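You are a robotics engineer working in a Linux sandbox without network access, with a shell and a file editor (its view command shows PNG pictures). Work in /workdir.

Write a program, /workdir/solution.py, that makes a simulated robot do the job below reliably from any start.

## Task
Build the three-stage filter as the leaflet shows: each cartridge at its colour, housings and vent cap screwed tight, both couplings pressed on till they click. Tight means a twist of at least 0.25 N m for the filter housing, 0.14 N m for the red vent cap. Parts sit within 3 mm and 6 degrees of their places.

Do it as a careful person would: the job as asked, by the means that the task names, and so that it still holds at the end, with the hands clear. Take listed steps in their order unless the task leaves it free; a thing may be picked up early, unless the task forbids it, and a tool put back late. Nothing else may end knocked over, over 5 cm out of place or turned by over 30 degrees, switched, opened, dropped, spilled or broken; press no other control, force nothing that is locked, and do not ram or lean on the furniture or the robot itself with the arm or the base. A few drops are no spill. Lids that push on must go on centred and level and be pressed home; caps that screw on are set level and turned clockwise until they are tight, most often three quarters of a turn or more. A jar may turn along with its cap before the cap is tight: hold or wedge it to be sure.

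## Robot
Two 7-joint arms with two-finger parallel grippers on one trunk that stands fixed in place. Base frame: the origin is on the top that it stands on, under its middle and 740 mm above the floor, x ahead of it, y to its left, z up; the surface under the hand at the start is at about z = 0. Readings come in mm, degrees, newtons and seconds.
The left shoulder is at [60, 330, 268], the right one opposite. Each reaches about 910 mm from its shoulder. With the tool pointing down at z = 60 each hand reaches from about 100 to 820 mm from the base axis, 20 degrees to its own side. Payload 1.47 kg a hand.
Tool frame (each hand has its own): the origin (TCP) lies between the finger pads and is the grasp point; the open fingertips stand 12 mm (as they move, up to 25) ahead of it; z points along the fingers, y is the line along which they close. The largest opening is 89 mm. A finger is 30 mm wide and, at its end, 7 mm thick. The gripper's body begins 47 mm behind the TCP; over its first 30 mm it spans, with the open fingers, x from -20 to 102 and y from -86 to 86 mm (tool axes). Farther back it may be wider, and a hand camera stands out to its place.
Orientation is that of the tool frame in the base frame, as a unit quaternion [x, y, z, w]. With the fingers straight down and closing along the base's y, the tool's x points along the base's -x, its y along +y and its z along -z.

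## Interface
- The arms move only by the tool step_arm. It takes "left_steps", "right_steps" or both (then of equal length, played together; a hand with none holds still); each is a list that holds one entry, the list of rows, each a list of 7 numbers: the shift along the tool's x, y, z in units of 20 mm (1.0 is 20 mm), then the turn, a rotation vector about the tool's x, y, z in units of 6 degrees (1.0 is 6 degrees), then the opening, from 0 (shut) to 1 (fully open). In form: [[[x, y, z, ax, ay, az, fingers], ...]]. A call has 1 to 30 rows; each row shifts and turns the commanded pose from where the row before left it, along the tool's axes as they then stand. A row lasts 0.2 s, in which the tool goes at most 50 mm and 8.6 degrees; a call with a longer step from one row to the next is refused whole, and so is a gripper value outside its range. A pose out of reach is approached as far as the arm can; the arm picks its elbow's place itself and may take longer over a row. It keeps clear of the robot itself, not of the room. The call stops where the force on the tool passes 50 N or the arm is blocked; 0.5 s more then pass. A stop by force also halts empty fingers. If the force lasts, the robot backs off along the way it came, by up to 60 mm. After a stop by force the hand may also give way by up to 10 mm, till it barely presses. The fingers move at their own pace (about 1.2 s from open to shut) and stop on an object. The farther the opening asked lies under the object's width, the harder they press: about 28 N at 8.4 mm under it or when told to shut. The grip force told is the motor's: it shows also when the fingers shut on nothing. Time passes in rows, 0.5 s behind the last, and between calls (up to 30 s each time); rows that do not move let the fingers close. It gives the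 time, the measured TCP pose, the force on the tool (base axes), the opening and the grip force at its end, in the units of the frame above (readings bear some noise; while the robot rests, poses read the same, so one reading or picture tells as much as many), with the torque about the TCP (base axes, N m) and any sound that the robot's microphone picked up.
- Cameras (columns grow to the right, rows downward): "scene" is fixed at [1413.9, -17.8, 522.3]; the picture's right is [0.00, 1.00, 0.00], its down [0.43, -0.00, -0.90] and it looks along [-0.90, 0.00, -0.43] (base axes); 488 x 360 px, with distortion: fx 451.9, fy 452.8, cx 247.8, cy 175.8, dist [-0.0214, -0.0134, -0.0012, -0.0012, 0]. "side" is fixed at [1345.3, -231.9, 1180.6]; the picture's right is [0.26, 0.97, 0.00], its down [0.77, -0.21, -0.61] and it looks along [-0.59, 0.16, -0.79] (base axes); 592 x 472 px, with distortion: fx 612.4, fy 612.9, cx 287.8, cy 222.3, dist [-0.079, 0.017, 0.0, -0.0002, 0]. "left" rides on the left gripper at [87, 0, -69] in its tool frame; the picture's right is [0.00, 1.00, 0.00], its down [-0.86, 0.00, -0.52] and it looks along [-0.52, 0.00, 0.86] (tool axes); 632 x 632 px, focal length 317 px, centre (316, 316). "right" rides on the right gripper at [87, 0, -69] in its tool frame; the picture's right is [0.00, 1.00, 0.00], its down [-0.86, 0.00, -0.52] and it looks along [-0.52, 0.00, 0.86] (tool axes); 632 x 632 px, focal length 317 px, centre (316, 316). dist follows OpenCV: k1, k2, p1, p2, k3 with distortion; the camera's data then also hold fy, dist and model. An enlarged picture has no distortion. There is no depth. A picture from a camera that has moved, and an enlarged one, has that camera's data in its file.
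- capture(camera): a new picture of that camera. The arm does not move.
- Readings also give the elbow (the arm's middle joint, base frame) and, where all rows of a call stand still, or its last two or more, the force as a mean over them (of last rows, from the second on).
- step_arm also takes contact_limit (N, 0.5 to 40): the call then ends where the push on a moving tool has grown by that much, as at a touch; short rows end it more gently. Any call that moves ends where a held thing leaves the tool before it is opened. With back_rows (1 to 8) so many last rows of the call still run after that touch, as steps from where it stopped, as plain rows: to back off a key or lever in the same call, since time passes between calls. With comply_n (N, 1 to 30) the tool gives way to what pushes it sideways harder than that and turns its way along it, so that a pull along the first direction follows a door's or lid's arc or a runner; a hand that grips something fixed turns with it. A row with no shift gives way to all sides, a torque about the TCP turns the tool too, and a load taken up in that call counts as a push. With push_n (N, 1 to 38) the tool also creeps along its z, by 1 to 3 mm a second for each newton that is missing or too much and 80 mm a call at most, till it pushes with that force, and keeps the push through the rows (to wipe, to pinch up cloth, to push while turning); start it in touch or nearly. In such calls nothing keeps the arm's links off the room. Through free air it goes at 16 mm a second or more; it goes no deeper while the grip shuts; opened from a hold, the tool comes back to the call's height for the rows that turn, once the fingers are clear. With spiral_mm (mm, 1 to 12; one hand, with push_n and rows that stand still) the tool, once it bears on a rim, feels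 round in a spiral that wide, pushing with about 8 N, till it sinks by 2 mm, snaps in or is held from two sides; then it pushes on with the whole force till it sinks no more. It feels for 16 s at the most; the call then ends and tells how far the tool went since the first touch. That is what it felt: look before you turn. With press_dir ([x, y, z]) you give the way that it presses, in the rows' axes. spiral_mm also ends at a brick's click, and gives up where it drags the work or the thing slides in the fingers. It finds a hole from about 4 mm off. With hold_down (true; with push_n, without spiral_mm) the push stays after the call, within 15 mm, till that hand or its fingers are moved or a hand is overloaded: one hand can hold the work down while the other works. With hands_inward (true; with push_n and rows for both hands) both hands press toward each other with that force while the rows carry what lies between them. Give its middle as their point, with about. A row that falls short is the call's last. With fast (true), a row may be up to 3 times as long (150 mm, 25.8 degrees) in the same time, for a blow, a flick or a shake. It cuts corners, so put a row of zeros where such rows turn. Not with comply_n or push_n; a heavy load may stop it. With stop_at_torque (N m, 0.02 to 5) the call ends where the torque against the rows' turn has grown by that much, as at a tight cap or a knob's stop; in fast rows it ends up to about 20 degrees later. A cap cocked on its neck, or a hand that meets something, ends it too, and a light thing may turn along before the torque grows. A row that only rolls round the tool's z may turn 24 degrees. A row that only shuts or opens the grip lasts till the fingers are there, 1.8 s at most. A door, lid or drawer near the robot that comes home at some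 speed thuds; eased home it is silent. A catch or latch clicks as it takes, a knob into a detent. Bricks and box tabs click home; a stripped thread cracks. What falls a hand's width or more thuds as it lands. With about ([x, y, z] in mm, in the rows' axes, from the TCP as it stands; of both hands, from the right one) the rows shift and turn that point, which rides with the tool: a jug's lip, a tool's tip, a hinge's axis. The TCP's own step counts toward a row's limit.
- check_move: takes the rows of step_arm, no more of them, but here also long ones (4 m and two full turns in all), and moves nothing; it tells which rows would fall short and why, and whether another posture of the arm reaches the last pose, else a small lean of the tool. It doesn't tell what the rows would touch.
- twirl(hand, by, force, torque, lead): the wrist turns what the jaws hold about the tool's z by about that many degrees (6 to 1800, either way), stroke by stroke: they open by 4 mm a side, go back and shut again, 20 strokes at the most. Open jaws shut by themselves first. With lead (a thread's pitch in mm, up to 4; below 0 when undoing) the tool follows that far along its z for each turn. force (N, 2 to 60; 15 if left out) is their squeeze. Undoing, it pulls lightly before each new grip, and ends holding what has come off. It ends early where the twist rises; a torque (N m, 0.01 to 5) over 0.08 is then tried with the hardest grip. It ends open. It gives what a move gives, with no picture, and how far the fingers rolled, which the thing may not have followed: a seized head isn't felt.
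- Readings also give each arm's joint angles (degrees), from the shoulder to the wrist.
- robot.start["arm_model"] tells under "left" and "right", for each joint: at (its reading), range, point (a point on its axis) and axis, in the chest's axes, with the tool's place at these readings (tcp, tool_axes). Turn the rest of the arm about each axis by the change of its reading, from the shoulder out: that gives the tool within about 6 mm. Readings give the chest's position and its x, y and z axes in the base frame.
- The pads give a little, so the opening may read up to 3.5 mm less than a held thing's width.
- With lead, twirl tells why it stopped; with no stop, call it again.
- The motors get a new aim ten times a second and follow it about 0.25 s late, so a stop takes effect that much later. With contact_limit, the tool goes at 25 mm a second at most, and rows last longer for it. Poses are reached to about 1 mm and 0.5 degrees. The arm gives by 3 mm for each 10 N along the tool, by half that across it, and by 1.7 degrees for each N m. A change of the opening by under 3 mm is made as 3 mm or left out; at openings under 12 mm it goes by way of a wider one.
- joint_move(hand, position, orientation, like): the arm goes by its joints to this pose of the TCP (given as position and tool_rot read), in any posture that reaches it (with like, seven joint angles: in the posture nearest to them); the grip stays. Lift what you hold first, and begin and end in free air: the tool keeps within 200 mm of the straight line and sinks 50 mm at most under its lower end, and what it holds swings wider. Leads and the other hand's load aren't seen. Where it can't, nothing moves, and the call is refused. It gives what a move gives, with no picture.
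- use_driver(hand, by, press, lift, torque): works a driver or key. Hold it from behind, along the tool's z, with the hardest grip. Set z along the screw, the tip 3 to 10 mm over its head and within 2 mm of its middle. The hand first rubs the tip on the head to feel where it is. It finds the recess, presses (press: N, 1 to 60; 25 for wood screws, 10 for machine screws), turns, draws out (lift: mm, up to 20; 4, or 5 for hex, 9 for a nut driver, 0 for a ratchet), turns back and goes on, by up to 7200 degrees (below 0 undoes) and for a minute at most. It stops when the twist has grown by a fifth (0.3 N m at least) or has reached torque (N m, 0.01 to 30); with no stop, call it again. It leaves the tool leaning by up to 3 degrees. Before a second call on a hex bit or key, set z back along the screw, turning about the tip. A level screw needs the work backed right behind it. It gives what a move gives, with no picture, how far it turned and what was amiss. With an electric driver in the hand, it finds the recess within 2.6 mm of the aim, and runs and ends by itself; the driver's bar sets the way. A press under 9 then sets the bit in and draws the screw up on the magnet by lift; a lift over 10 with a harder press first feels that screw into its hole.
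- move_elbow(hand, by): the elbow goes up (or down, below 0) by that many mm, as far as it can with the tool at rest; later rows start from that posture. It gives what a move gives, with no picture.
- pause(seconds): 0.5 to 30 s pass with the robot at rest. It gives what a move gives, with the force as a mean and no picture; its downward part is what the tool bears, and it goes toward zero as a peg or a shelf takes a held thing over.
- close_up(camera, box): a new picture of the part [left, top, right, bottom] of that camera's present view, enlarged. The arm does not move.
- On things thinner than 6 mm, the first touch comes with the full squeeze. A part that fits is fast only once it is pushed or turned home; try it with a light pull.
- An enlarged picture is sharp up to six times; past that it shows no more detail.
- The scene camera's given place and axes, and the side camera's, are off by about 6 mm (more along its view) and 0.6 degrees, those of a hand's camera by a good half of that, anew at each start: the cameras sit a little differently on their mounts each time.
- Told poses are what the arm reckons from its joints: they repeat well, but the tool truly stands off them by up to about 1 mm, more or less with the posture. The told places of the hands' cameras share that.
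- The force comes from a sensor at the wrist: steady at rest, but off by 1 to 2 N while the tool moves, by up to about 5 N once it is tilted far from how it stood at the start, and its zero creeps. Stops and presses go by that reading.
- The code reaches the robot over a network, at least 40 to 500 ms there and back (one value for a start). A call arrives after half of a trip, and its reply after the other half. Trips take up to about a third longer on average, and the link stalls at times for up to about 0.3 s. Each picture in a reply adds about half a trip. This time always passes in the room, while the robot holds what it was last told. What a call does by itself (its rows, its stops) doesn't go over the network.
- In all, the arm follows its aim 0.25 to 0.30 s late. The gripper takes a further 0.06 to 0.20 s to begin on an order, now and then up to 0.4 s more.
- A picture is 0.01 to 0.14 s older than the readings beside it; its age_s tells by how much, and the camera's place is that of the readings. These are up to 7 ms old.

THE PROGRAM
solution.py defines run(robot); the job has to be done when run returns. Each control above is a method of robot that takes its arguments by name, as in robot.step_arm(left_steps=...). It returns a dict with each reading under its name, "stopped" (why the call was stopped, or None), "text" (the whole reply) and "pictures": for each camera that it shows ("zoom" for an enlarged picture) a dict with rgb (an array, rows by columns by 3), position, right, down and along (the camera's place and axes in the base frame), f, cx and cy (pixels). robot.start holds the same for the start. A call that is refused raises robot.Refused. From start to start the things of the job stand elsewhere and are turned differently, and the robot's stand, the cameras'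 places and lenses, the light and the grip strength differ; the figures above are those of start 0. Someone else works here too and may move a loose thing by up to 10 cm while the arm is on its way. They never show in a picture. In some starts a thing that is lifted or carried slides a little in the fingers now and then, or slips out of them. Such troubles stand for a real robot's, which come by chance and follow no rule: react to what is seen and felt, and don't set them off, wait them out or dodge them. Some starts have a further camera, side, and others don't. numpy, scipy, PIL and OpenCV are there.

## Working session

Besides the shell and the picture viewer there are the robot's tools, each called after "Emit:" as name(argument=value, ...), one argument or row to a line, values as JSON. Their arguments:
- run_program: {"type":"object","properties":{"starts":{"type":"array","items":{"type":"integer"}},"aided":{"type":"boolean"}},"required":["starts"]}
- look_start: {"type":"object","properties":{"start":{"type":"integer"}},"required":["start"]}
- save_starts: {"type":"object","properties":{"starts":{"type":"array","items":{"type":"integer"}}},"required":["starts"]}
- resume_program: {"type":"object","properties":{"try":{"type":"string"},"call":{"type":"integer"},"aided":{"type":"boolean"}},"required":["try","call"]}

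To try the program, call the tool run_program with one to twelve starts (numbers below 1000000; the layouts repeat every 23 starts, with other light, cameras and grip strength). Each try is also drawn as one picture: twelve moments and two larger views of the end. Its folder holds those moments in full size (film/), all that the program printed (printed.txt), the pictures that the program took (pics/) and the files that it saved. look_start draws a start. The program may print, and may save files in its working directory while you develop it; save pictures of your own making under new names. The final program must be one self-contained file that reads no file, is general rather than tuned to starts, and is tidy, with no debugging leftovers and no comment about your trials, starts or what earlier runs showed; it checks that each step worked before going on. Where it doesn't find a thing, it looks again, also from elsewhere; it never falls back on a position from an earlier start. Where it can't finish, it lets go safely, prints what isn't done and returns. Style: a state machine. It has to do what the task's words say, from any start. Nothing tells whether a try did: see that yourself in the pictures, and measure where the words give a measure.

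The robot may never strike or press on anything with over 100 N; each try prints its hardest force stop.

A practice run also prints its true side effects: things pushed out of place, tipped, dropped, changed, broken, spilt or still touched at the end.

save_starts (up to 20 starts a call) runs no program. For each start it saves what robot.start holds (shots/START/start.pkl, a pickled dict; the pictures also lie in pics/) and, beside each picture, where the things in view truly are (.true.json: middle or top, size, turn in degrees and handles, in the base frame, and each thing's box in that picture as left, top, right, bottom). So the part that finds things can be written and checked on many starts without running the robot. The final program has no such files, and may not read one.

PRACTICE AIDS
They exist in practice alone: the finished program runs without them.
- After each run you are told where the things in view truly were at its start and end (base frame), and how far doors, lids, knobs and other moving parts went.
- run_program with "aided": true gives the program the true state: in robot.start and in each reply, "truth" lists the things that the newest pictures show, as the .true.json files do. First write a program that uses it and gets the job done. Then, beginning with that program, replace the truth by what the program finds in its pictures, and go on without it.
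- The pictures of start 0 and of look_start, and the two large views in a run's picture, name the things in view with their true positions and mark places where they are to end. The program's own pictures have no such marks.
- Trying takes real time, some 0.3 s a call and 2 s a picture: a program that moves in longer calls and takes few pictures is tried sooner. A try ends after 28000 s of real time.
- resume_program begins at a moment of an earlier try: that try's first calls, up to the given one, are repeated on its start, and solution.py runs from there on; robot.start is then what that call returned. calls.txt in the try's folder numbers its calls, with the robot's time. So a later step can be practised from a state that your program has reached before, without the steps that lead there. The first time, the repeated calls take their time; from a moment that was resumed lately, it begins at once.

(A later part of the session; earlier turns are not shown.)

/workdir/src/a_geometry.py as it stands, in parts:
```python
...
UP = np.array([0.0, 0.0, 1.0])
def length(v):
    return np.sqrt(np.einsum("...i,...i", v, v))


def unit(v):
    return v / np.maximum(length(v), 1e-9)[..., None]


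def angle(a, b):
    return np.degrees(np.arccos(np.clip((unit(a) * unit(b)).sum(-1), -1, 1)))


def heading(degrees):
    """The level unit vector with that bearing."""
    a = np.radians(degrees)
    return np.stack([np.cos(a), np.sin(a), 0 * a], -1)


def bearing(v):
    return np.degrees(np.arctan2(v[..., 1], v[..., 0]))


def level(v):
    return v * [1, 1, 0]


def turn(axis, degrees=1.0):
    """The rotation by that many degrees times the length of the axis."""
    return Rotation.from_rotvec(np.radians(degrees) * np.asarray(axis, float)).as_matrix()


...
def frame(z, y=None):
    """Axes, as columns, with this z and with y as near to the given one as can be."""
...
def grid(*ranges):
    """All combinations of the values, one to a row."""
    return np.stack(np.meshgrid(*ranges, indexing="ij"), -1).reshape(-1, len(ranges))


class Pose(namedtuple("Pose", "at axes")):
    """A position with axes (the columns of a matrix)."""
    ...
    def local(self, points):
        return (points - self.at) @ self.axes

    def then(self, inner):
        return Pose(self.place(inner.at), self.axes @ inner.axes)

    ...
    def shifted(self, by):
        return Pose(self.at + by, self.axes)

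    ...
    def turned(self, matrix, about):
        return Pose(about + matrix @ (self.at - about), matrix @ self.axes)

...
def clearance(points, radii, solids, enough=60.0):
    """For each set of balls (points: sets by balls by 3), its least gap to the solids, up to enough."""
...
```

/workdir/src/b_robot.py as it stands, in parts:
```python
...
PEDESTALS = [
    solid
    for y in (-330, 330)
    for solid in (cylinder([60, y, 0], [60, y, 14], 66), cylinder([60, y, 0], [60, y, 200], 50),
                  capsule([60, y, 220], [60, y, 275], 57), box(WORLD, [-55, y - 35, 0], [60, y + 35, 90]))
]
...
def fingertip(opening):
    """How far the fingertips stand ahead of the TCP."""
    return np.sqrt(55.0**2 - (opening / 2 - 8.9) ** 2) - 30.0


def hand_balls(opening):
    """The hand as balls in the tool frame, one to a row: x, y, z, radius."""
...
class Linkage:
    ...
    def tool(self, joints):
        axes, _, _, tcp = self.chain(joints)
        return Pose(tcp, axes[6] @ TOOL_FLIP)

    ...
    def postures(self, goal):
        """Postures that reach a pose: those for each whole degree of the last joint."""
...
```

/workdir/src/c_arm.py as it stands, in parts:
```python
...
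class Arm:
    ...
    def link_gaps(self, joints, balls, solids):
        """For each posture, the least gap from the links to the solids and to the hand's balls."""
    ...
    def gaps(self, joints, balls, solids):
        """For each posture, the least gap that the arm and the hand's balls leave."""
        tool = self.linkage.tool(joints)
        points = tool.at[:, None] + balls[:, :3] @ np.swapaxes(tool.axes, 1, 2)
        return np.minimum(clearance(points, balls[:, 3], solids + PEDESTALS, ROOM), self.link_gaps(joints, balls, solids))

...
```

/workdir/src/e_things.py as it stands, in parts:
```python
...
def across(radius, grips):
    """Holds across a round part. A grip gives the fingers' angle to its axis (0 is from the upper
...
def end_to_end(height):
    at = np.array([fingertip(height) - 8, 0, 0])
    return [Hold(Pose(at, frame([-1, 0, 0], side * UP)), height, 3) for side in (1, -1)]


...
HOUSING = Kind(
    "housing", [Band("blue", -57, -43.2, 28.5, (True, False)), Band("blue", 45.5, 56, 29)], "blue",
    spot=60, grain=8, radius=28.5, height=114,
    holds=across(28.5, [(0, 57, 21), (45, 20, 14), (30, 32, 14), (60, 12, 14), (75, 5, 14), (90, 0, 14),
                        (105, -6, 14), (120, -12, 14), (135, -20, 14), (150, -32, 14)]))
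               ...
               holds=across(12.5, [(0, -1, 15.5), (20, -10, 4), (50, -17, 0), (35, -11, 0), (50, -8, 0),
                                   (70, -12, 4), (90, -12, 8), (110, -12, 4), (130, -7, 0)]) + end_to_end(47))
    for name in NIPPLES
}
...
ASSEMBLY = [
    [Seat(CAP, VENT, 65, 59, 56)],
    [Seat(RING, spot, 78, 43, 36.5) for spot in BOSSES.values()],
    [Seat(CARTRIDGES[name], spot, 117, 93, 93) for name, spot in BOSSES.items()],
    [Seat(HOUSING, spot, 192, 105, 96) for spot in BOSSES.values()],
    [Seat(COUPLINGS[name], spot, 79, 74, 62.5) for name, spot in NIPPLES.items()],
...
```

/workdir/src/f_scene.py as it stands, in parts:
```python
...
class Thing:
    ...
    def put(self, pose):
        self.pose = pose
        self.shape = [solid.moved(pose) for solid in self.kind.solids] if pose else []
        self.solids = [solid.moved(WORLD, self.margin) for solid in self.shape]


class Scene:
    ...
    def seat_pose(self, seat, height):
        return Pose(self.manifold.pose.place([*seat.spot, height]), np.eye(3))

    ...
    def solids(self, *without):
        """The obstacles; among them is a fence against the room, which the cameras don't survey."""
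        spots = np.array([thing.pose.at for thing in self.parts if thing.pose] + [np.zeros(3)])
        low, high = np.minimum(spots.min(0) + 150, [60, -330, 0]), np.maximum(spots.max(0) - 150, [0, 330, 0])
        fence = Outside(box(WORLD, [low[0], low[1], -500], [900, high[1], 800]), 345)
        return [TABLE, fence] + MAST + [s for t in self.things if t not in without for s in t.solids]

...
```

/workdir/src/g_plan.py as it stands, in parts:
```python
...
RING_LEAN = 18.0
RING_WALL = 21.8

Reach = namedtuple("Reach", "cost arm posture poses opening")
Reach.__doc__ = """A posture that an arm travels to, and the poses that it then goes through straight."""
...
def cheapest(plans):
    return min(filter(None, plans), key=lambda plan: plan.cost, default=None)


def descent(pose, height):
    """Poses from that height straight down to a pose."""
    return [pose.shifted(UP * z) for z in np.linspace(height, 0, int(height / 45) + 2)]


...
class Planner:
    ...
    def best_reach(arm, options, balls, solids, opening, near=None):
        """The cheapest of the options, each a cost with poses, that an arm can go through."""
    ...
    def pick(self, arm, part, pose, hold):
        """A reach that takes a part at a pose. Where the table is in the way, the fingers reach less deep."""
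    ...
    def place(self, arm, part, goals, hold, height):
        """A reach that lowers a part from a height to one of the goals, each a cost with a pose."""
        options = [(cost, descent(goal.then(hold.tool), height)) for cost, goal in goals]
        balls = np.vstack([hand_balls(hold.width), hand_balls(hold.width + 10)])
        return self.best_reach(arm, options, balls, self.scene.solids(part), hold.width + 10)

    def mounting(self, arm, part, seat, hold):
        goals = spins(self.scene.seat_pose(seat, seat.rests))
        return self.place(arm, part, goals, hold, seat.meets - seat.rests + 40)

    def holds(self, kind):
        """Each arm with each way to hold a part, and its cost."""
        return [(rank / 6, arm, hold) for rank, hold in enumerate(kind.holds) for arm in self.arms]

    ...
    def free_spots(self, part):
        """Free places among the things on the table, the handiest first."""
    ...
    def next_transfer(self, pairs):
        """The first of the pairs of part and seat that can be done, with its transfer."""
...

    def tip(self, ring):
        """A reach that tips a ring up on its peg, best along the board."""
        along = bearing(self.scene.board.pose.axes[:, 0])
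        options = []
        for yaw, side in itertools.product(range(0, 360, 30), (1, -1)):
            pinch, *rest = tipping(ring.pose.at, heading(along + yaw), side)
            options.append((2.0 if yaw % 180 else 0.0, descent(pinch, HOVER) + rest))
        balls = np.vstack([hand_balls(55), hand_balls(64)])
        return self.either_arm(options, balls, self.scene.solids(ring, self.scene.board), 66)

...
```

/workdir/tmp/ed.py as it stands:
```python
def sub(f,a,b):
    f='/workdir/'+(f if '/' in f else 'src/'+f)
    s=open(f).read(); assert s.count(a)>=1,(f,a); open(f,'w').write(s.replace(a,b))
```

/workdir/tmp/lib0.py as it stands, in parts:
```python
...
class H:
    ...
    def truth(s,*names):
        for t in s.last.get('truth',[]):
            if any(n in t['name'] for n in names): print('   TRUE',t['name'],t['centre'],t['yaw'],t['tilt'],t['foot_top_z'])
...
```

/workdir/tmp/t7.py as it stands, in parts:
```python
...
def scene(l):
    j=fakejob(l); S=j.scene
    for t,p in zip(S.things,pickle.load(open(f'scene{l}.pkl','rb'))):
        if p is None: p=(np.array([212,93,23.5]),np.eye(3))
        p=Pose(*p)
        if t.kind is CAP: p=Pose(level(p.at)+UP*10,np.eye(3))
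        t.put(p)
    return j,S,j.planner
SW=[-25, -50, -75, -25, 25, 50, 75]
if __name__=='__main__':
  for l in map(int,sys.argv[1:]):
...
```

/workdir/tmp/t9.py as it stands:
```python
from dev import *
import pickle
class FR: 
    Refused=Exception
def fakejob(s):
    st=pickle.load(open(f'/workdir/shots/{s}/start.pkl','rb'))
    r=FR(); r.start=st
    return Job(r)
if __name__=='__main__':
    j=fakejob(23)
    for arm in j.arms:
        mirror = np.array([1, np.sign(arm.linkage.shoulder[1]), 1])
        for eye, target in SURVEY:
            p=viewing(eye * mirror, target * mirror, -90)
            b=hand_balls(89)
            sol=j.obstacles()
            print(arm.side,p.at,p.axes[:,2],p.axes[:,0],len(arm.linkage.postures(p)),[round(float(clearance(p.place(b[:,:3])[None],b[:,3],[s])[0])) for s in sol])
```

```bash
cd /workdir/tmp; cat > t8.py <<'E'
from t7 import *
def prep(l,n):
    j,S,P=scene(l)
    for step in ASSEMBLY[:n]:
        for seat in step:
            p=[p for p in S.parts if p.kind is seat.kind and not p.seat][0]; p.seat=seat; p.put(S.seat_pose(seat,seat.ends))
    return j,S,P
if __name__=='__main__':
  for l in(3,11):
    j,S,P=prep(l,3)
    for t in S.parts:
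        if t.kind is HOUSING: print('  ',t.pose.at,t.pose.axes[:,2],[(int(length(level(t.pose.at-a.linkage.shoulder))),int(bearing(t.pose.at-a.linkage.shoulder)-bearing(t.pose.axes[:,2])+180)%360-180) for a in P.arms])
    p=max((t for t in S.parts if t.kind is HOUSING),key=lambda t:t.pose.at[0])
    for t in S.parts:
        if t.kind is HOUSING and t is not p: t.put(None)
    for tw in(0,15,-15,25,-25,30,-30):
        pose=p.pose.turned(turn(UP,tw),p.pose.at)
        print(l,tw,[(a.side[0],round(angle(h.tool.axes[:,2],-UP)),round(r.cost,1)) for c,a,h in P.holds(p.kind) for r in[P.pick(a,p,pose,h)] if r])
  j,S,P=prep(2,4); p=S.things[14]; seat=ASSEMBLY[-1][1]
  print(S.manifold.pose.at,p.pose.at,p.pose.axes[:,2],S.leaflet.pose.at,S.board.pose.at,S.things[13].pose.at)
  for c,a,h in P.holds(p.kind):
    m=P.mounting(a,p,seat,h); k=P.pick(a,p,p.pose,h)
    if m or k: print('   ',a.side,round(angle(h.tool.axes[:,2],-UP)),h.tool.axes[1,1],'mount',m and round(m.cost,1),'pick',k and round(k.cost,1))
  print(P.free_spots(p))
E
OMP_NUM_THREADS=1 timeout 500 python3 t8.py
```

```text
   [814.7 -43.7  28.5] [0.5 0.9 0. ] [(842, -87), (807, -40)]
   [ 855.5 -178.    28.5] [-1.  -0.2  0. ] [(943, 135), (809, 179)]
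   [889.5 122.6  28.5] [0.2 1.  0. ] [(855, -93), (944, -50)]
3 0 []
3 15 []
3 -15 []
3 25 []
3 -25 []
3 30 []
3 -30 []
   [880.5 -26.   28.5] [ 0.3 -1.   0. ] [(894, 50), (875, 94)]
   [756.7 -29.8  28.5] [ 0.9 -0.4  0. ] [(784, -2), (758, 48)]
   [ 798.4 -168.8   28.5] [-0.4  0.9  0. ] [(891, -147), (755, -101)]
11 0 []
11 15 [('l', 135, np.float64(3.4)), ('l', 135, np.float64(3.4))]
11 -15 []
11 25 [('l', 135, np.float64(3.1)), ('l', 135, np.float64(3.1)), ('l', 150, np.float64(3.2))]
11 -25 []
11 30 [('l', 135, np.float64(2.9)), ('l', 135, np.float64(2.9)), ('l', 150, np.float64(3.3))]
11 -30 []
[503.5   4.6   0. ] [ 745.5 -105.5   23.5] [0. 0. 1.] [ 498.6 -154.7    0. ] [520.6 115.5   0. ] [800.9 193.5  12.5]
    left 0 1.0 mount 1.4 pick None
    right 0 1.0 mount 1.6 pick None
    left 20 1.0 mount 1.5 pick None
    right 20 1.0 mount 1.5 pick None
    left 20 -1.0 mount 1.5 pick None
    right 20 -1.0 mount 1.5 pick None
    left 50 1.0 mount 1.9 pick None
    right 50 1.0 mount 2.0 pick None
    left 50 -1.0 mount 1.9 pick None
    right 50 -1.0 mount 2.0 pick None
    left 35 1.0 mount 1.6 pick None
    right 35 1.0 mount 1.8 pick None
    left 35 -1.0 mount 1.6 pick None
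    right 35 -1.0 mount 1.8 pick None
    left 50 1.0 mount 1.7 pick None
    right 50 1.0 mount 1.7 pick None
    left 50 -1.0 mount 1.7 pick None
    right 50 -1.0 mount 1.7 pick None
    left 70 1.0 mount 2.2 pick None
    right 70 1.0 mount 2.2 pick None
[array([320., 220.,   0.]), array([220., 160.,   0.]), array([ 160., -100.,    0.]), array([420., 260.,   0.]), array([260., 300.,   0.])]
```

View /workdir/shots/2/pics/000_side.png

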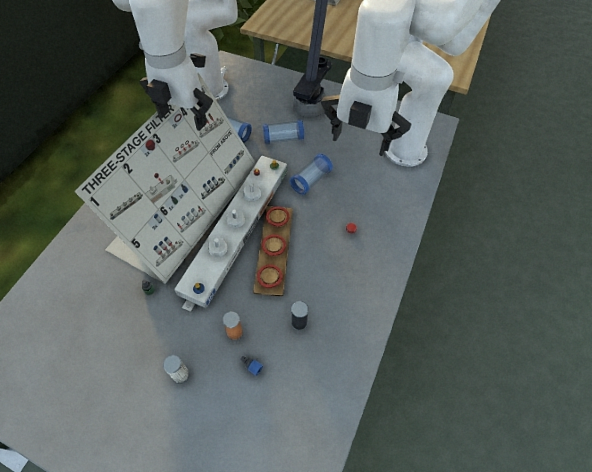

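```bash
cd /workdir/tmp; cat > t17.py <<'E'
from t8 import *
j,S,P=prep(2,4); p=S.things[14]
print(bearing(S.leaflet.pose.axes[:,0]),S.leaflet.pose.local(p.pose.at),[t for t in data.truth(2) if 'green' in t['name'] or 'leaf' in t['name']])
b=np.vstack([hand_balls(25),hand_balls(33)])
for a in P.arms:
  for sl,al,dp in [(0,-1,15.5),(10,-10,4),(20, -10, 4),(35,-11,0),(50,-8,0),(60,-4,0),(70,0,0)]:
    h=across(12.5,[(sl,al,dp)])
    out=[]
    for hh in h:
      for yaw in range(0,360,10):
        tool=Pose(p.pose.at,frame(UP,heading(yaw))).then(hh.tool)
        for hov in(95,40):
            ps=descent(tool,hov)
            q=a.linkage.postures(ps[0]); q2=a.linkage.postures(tool)
            if len(q) and len(q2):
                c=clearance(np.array([x.place(b[:,:3]) for x in ps]),b[:,3],S.solids(p)[1:]).min(); g=a.link_gaps(q2,b,S.solids(p)).max()
                out.append((round(min(c,g),1),round(c),round(g),yaw,hov)); break
    print(a.side,sl,sorted(out)[::-1][:3])
E
OMP_NUM_THREADS=1 timeout 500 python3 t17.py
cat > t18.py <<'E'
from t8 import *
for l in(3,11):
    j,S,P=prep(l,3); p=max((t for t in S.parts if t.kind is HOUSING),key=lambda t:t.pose.at[0])
    for a in P.arms:
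        # farthest TCP for each tilt at height 40, and azimuth off the reach line
        if l==3 and a.side=='left':
          for tilt in(20,30,40,50,60,70,80):
            row=[]
            for az in(0,20,40,60):
                best=0
                for roll in range(0,360,30):
                    for d in range(900,700,-5):
                        if d<=best: break
                        z=turn(UP,az)@turn([0,1,0],-tilt)@-UP
                        if len(a.linkage.postures(Pose(a.linkage.shoulder*[1,1,0]+[d,0,40],frame(z,[0,1,0])@turn(UP,roll)))): best=d; break
                row.append(best)
            print(tilt,row)
E
OMP_NUM_THREADS=1 timeout 500 python3 t18.py
```

```text
175.68260772454244 [-242.4  -67.7   23.5] [{'name': 'green hose coupling', 'centre': [741.0, -96.0, 24.0], 'size': [25.0, 25.0, 47.0], 'yaw': -178.0, 'tilt': 0, 'foot_top_z': [0.0, 47.0], 'box': [142, 279, 155, 295]}, {'name': 'filter leaflet', 'centre': [495.0, -149.0, 133.0], 'size': [420.0, 193.0, 265.0], 'yaw': 175.0, 'tilt': 0, 'foot_top_z': [0.0, 265.0], 'box': [75, 72, 257, 284]}]
left 0 []
left 10 []
left 20 []
left 35 [(np.float64(-8.4), -8, 2, 200, 95), (np.float64(-8.7), -9, 14, 190, 95), (np.float64(-9.9), -10, 14, 190, 95)]
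left 50 [(np.float64(-8.8), -9, 6, 210, 95), (np.float64(-8.9), -9, 26, 190, 95), (np.float64(-17.0), -17, 14, 200, 95)]
left 60 [(np.float64(-15.4), -15, 30, 190, 95), (np.float64(-15.4), -15, 6, 210, 95), (np.float64(-26.3), -26, 14, 220, 95)]
left 70 [(np.float64(-27.6), -28, 30, 190, 95), (np.float64(-30.0), -30, 24, 220, 95), (np.float64(-30.0), -30, 9, 200, 95)]
right 0 [(np.float64(-33.5), -2, -34, 280, 40), (np.float64(-33.5), -6, -34, 270, 40), (np.float64(-33.5), -6, -34, 90, 40)]
right 10 [(np.float64(-18.6), -19, -2, 220, 95), (np.float64(-18.6), -19, -2, 220, 95), (np.float64(-18.7), -19, 5, 290, 95)]
right 20 [(np.float64(-15.5), -15, 6, 220, 95), (np.float64(-15.5), -15, 6, 220, 95), (np.float64(-19.3), -19, 21, 230, 95)]
right 35 [(np.float64(-17.5), -18, -10, 10, 95), (np.float64(-17.5), -18, -10, 10, 95), (np.float64(-17.7), -18, 4, 220, 95)]
right 50 [(np.float64(-24.1), -24, 23, 0, 95), (np.float64(-24.1), -24, 23, 0, 95), (np.float64(-24.4), -24, -8, 250, 95)]
right 60 [(np.float64(-20.5), -20, 30, 0, 95), (np.float64(-20.5), -20, 30, 0, 95), (np.float64(-23.1), -23, 17, 350, 95)]
right 70 [(np.float64(-15.7), -16, 30, 0, 95), (np.float64(-15.7), -16, 30, 0, 95), (np.float64(-18.0), -18, 26, 350, 95)]
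20 [800, 795, 780, 760]
30 [835, 825, 805, 775]
40 [855, 850, 825, 785]
50 [870, 865, 840, 790]
60 [875, 870, 845, 795]
70 [865, 875, 850, 790]
80 [865, 875, 850, 785]
```

```bash
cd /workdir && python3 - <<'E'
import sys; sys.path.insert(0,'tmp')
from ed import sub
sub('e_things.py','''(130, -7, 0)]) + end_to_end(47))''','''(130, -7, 0)])
               + end_to_end(47) + across(5.5, [(0, 23.5, 14), (35, 14, 2), (50, 15, 3)]))''')
sub('g_plan.py','''    def tip(self, ring):''','''    def rolling(self, part):
        """A reach that sets the fingertips on a lying part, just past its top, and rolls it toward the arm."""
        axis, radius, reaches = part.pose.axes[:, 2], part.kind.radius, []
        balls, own, solids = hand_balls(part.kind.height / 2), part.kind.balls(), self.scene.solids(part)
        for arm in self.arms:
            home = unit(level(arm.linkage.shoulder - part.pose.at))
            back = unit(home - axis * (home @ axis))
            rolled = part.pose.shifted(1.2 * radius * back + 3 * UP).place(own[:, :3])
            if back @ home < 0.5 or clearance(rolled[None], own[:, 3], solids + PEDESTALS)[0] < 0:
                continue
            touch, options = part.pose.at + radius * turn(np.cross(back, UP), ROLL_ANGLE) @ UP, []
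            for tilt, side in itertools.product((50, 40, 60), (1, -1)):
                axes = frame(turn(np.cross(UP, back), tilt) @ -UP, side * axis)
                tool = Pose(touch - axes @ [-15 * np.sign(axes[2, 0]), 0, fingertip(part.kind.height / 2)], axes)
                stroke = back * 4 * radius * np.radians(ROLL_ANGLE)
                options.append((4 * (1 - back @ home), descent(tool, 50) + [tool.shifted(stroke)]))
            reaches.append(self.best_reach(arm, options, balls, solids, part.kind.height / 2))
        return cheapest(reaches)

    def tip(self, ring):''')
sub('g_plan.py','RING_WALL = 21.8\n','RING_WALL = 21.8\nROLL_ANGLE = 25.0\n')
E
cd tmp; cat > t19.py <<'E'
from t8 import *
for l in(3,11):
    j,S,P=prep(l,3); p=max((t for t in S.parts if t.kind is HOUSING),key=lambda t:t.pose.at[0])
    for t,seat in zip([t for t in S.parts if t.kind is HOUSING and t is not p],ASSEMBLY[3]): t.put(S.seat_pose(seat,96))
    for i in range(6):
        r=P.next_transfer([(p,ASSEMBLY[3][2])])
        if r: print('ok',r[2].pick.arm.side,r[2].stop); break
        r=P.rolling(p); 
        if not r: print('noroll'); break
        print(l,r.arm.side,r.cost,p.pose.at,r.poses[-2].at,r.poses[-2].axes[:,2],r.poses[-1].at); p.put(p.pose.shifted((r.poses[-1].at-r.poses[-2].at)/2))
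j,S,P=prep(2,4); p=S.things[14]; seat=ASSEMBLY[-1][1]
S.leaflet.put(Pose(np.array([495,-149,0.]),turn(UP,175))); p.put(Pose(np.array([741,-96,23.5]),np.eye(3))); S.manifold.put(Pose(np.array([500,10,0.]),turn(UP,180)))
for m in(6,3,0,-2):
  S.leaflet.margin=m; S.leaflet.put(S.leaflet.pose)
  print(m,[(a.side,round(angle(h.tool.axes[:,2],-UP)),h.width) for c,a,h in P.holds(p.kind) if P.pick(a,p,p.pose,h)])
E
OMP_NUM_THREADS=1 timeout 500 python3 t19.py
```

```text
noroll
11 right 1.4296329725405474 [880.5 -26.   28.5] [881.5 -25.8  78. ] [ 0.8  0.2 -0.5] [833.6 -39.1  78. ]
ok left Pose(at=array([ 260. , -240. ,   28.5]), axes=array([[ 0., -1., -0.],
       [-0.,  0., -1.],
       [ 1.,  0.,  0.]]))
6 []
3 []
0 [('left', 35, 11.0), ('left', 50, 11.0)]
-2 [('left', 35, 11.0), ('right', 35, 11.0), ('left', 35, 11.0), ('left', 50, 11.0)]
```

```bash
cd /workdir/tmp; cat > t20.py <<'E'
from t8 import *
j,S,P=prep(3,3); part=p=max((t for t in S.parts if t.kind is HOUSING),key=lambda t:t.pose.at[0])
print(S.leaflet.pose.at,bearing(S.leaflet.pose.axes[:,0]),S.manifold.pose.at,[t for t in data.truth(3) if 'leaf' in t['name'] or 'hous' in t['name']])
axis, radius = part.pose.axes[:, 2], part.kind.radius
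arm=P.arms[0]; home = unit(level(arm.linkage.shoulder - part.pose.at)); back = unit(home - axis * (home @ axis))
touch=part.pose.at + radius * turn(np.cross(back, UP), ROLL_ANGLE) @ UP
for op in(57,30,0):
 balls=hand_balls(op)
 for tilt, side,az in itertools.product((50, 40, 60), (1, -1),(0,20,-20)):
    axes = turn(UP,az)@frame(turn(np.cross(UP, back), tilt) @ -UP, side * axis)
    tool = Pose(touch - axes @ [-15 * np.sign(axes[2, 0]), 0, fingertip(op)], axes)
    ps=descent(tool,50)+[tool.shifted(back*50)]
    print(op,tilt,side,az,[(round(clearance(x.place(balls[:,:3])[None],balls[:,3],S.solids(p))[0]),len(q),round(arm.link_gaps(q,balls,S.solids(p)).max()) if len(q) else None) for x in ps for q in[arm.linkage.postures(x)]]) if op==57 else 0
E
OMP_NUM_THREADS=1 timeout 500 python3 t20.py
```

```text
[541.4 171.3   0. ] 7.673214069581932 [501.8  -8.1   0. ] [{'name': 'filter housing', 'centre': [888.0, 122.0, 29.0], 'size': [57.0, 57.0, 114.0], 'yaw': 88.0, 'tilt': 90, 'foot_top_z': [0.0, 57.0], 'box': [414, 282, 476, 322]}, {'name': 'filter housing', 'centre': [855.0, -180.0, 29.0], 'size': [57.0, 57.0, 114.0], 'yaw': 21.0, 'tilt': 90, 'foot_top_z': [0.0, 57.0], 'box': [285, 323, 344, 386]}, {'name': 'filter housing', 'centre': [813.0, -45.0, 29.0], 'size': [57.0, 57.0, 114.0], 'yaw': -111.0, 'tilt': 90, 'foot_top_z': [0.0, 57.0], 'box': [332, 292, 390, 322]}, {'name': 'filter leaflet', 'centre': [539.0, 170.0, 133.0], 'size': [420.0, 193.0, 265.0], 'yaw': 7.0, 'tilt': 0, 'foot_top_z': [0.0, 265.0], 'box': [294, 60, 487, 263]}]
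57 50 1 0 [(-3, 152, -22), (-10, 150, -34), (-12, 144, -49), (-23, 231, -11)]
57 50 1 20 [(30, 143, -18), (18, 132, -29), (6, 125, -40), (-10, 212, -17)]
57 50 1 -20 [(-18, 121, -28), (-32, 118, -37), (-44, 117, -48), (-56, 183, -44)]
57 50 -1 0 [(28, 176, -22), (16, 174, -34), (4, 168, -48), (-23, 248, -11)]
57 50 -1 20 [(52, 143, -18), (41, 132, -29), (29, 125, -40), (-2, 239, -14)]
57 50 -1 -20 [(-18, 145, -28), (-32, 138, -37), (-44, 133, -48), (-56, 224, -44)]
57 40 1 0 [(8, 7, -39), (-1, 0, None), (-8, 0, None), (-25, 146, -15)]
57 40 1 20 [(41, 0, None), (29, 0, None), (17, 0, None), (1, 145, -12)]
57 40 1 -20 [(13, 0, None), (5, 0, None), (-7, 0, None), (-23, 106, -29)]
57 40 -1 0 [(45, 35, -39), (35, 5, -46), (27, 0, None), (-9, 169, -15)]
57 40 -1 20 [(60, 0, None), (56, 0, None), (46, 0, None), (11, 168, -12)]
57 40 -1 -20 [(22, 0, None), (5, 0, None), (-7, 0, None), (-23, 153, -29)]
57 60 1 0 [(-9, 278, -24), (-11, 300, -38), (-19, 308, -52), (-38, 961, -15)]
57 60 1 20 [(19, 220, -18), (7, 218, -29), (-5, 211, -40), (-21, 311, -30)]
57 60 1 -20 [(-54, 184, -37), (-53, 187, -48), (-43, 187, -60), (-51, 437, -56)]
57 60 -1 0 [(6, 295, -24), (-6, 317, -38), (-19, 325, -52), (-38, 957, -15)]
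57 60 -1 20 [(38, 220, -18), (26, 218, -29), (14, 211, -40), (-13, 348, -17)]
57 60 -1 -20 [(-54, 225, -37), (-53, 220, -48), (-43, 210, -59), (-51, 471, -56)]
```

View /workdir/shots/3/pics/000_side.png

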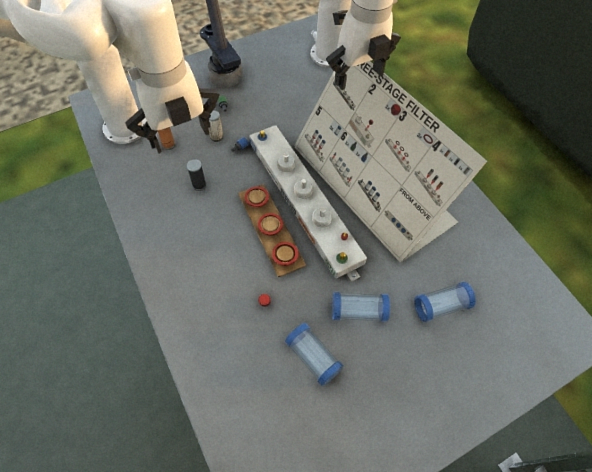

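```bash
cd /workdir/tmp; cat > t21.py <<'E'
from t8 import *
j,S,P=prep(3,3); p=max((t for t in S.parts if t.kind is HOUSING),key=lambda t:t.pose.at[0])
for t in S.parts:
    if t.kind is HOUSING and t is not p: t.put(None)
S.leaflet.margin=0; S.leaflet.put(Pose(np.array([539,170,0.]),turn(UP,7))); p.put(p.pose.shifted(np.array([-1.5,-.5,0])))
axis=p.pose.axes[:,2]; back=np.cross(axis,UP); back*=-np.sign(back[0]); p0=p.pose
if sys.argv[1]=='a':
  for d in range(0,130,15):
    pose=p0.shifted(d*back)
    print(d,pose.at,[(a.side[0],round(angle(h.tool.axes[:,2],-UP))) for c,a,h in P.holds(p.kind) for r in[P.pick(a,p,pose,h)] if r])
else:
  balls=hand_balls(0); sol=S.solids(p)
  for arm in P.arms:
   for al in(20,0,-20):
    out=[]
    for s,az,tilt,roll in itertools.product((-50,0,50),range(-60,61,15),range(20,81,10),range(0,360,45)):
        touch=p0.at+s*axis+28.5*turn(np.cross(back,UP),al)@UP
        z=turn(UP,az+bearing(touch-arm.linkage.shoulder))@turn([0,1,0],-tilt)@-UP
        axes=frame(z,np.cross(UP,z))@turn(UP,roll)
        tips=grid([-15,15],[-7,7],[fingertip(0)])@axes.T
        tool=Pose(touch-tips[tips[:,2].argmin()],axes); q=arm.linkage.postures(tool)
        if len(q): 
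            q=q[::4]; out.append((round(arm.gaps(q,balls,sol).max()),s,az,tilt,roll,len(q)))
    print(arm.side,al,sorted(out)[::-1][:8])
E
export OMP_NUM_THREADS=1; timeout 500 python3 t21.py a > a.txt & timeout 500 python3 t21.py b; wait; cat a.txt
```

```text
left 20 [(12, 50, -45, 80, 225, 8), (12, 50, -45, 80, 180, 19), (8, 50, -45, 80, 90, 28), (8, 50, -45, 70, 180, 20), (7, 50, -45, 80, 270, 17), (7, 50, -45, 70, 225, 10), (7, 50, -45, 70, 45, 10), (6, 50, -45, 70, 90, 30)]
left 0 [(19, 50, -45, 80, 135, 14), (15, 50, -45, 70, 315, 15), (15, 50, -45, 70, 135, 15), (14, 50, -45, 80, 225, 30), (12, 50, -45, 80, 180, 31), (12, 50, -45, 70, 225, 32), (12, 50, -45, 70, 45, 32), (11, 50, -45, 70, 180, 32)]
left -20 [(21, 50, -45, 80, 135, 30), (19, 50, -45, 70, 315, 32), (19, 50, -45, 70, 135, 32), (16, 50, -45, 60, 315, 28), (16, 50, -45, 60, 135, 28), (16, 50, -45, 60, 0, 27), (12, 50, -45, 80, 225, 34), (12, 50, -45, 80, 180, 34)]
right 20 []
right 0 []
right -20 [(-22, -50, -15, 70, 90, 41), (-23, -50, 15, 80, 315, 46), (-24, -50, 15, 80, 0, 49), (-25, -50, 15, 80, 135, 44), (-25, -50, -15, 60, 270, 16), (-25, -50, -15, 60, 90, 16), (-26, -50, -15, 70, 180, 24), (-28, -50, -15, 70, 270, 28)]
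0 [888.  122.1  28.5] []
15 [873.3 125.   28.5] []
30 [858.6 128.   28.5] []
45 [843.9 131.   28.5] []
60 [829.2 134.   28.5] []
75 [814.5 137.   28.5] []
90 [799.8 139.9  28.5] [('l', 45)]
105 [785.1 142.9  28.5] []
120 [770.3 145.9  28.5] []
```

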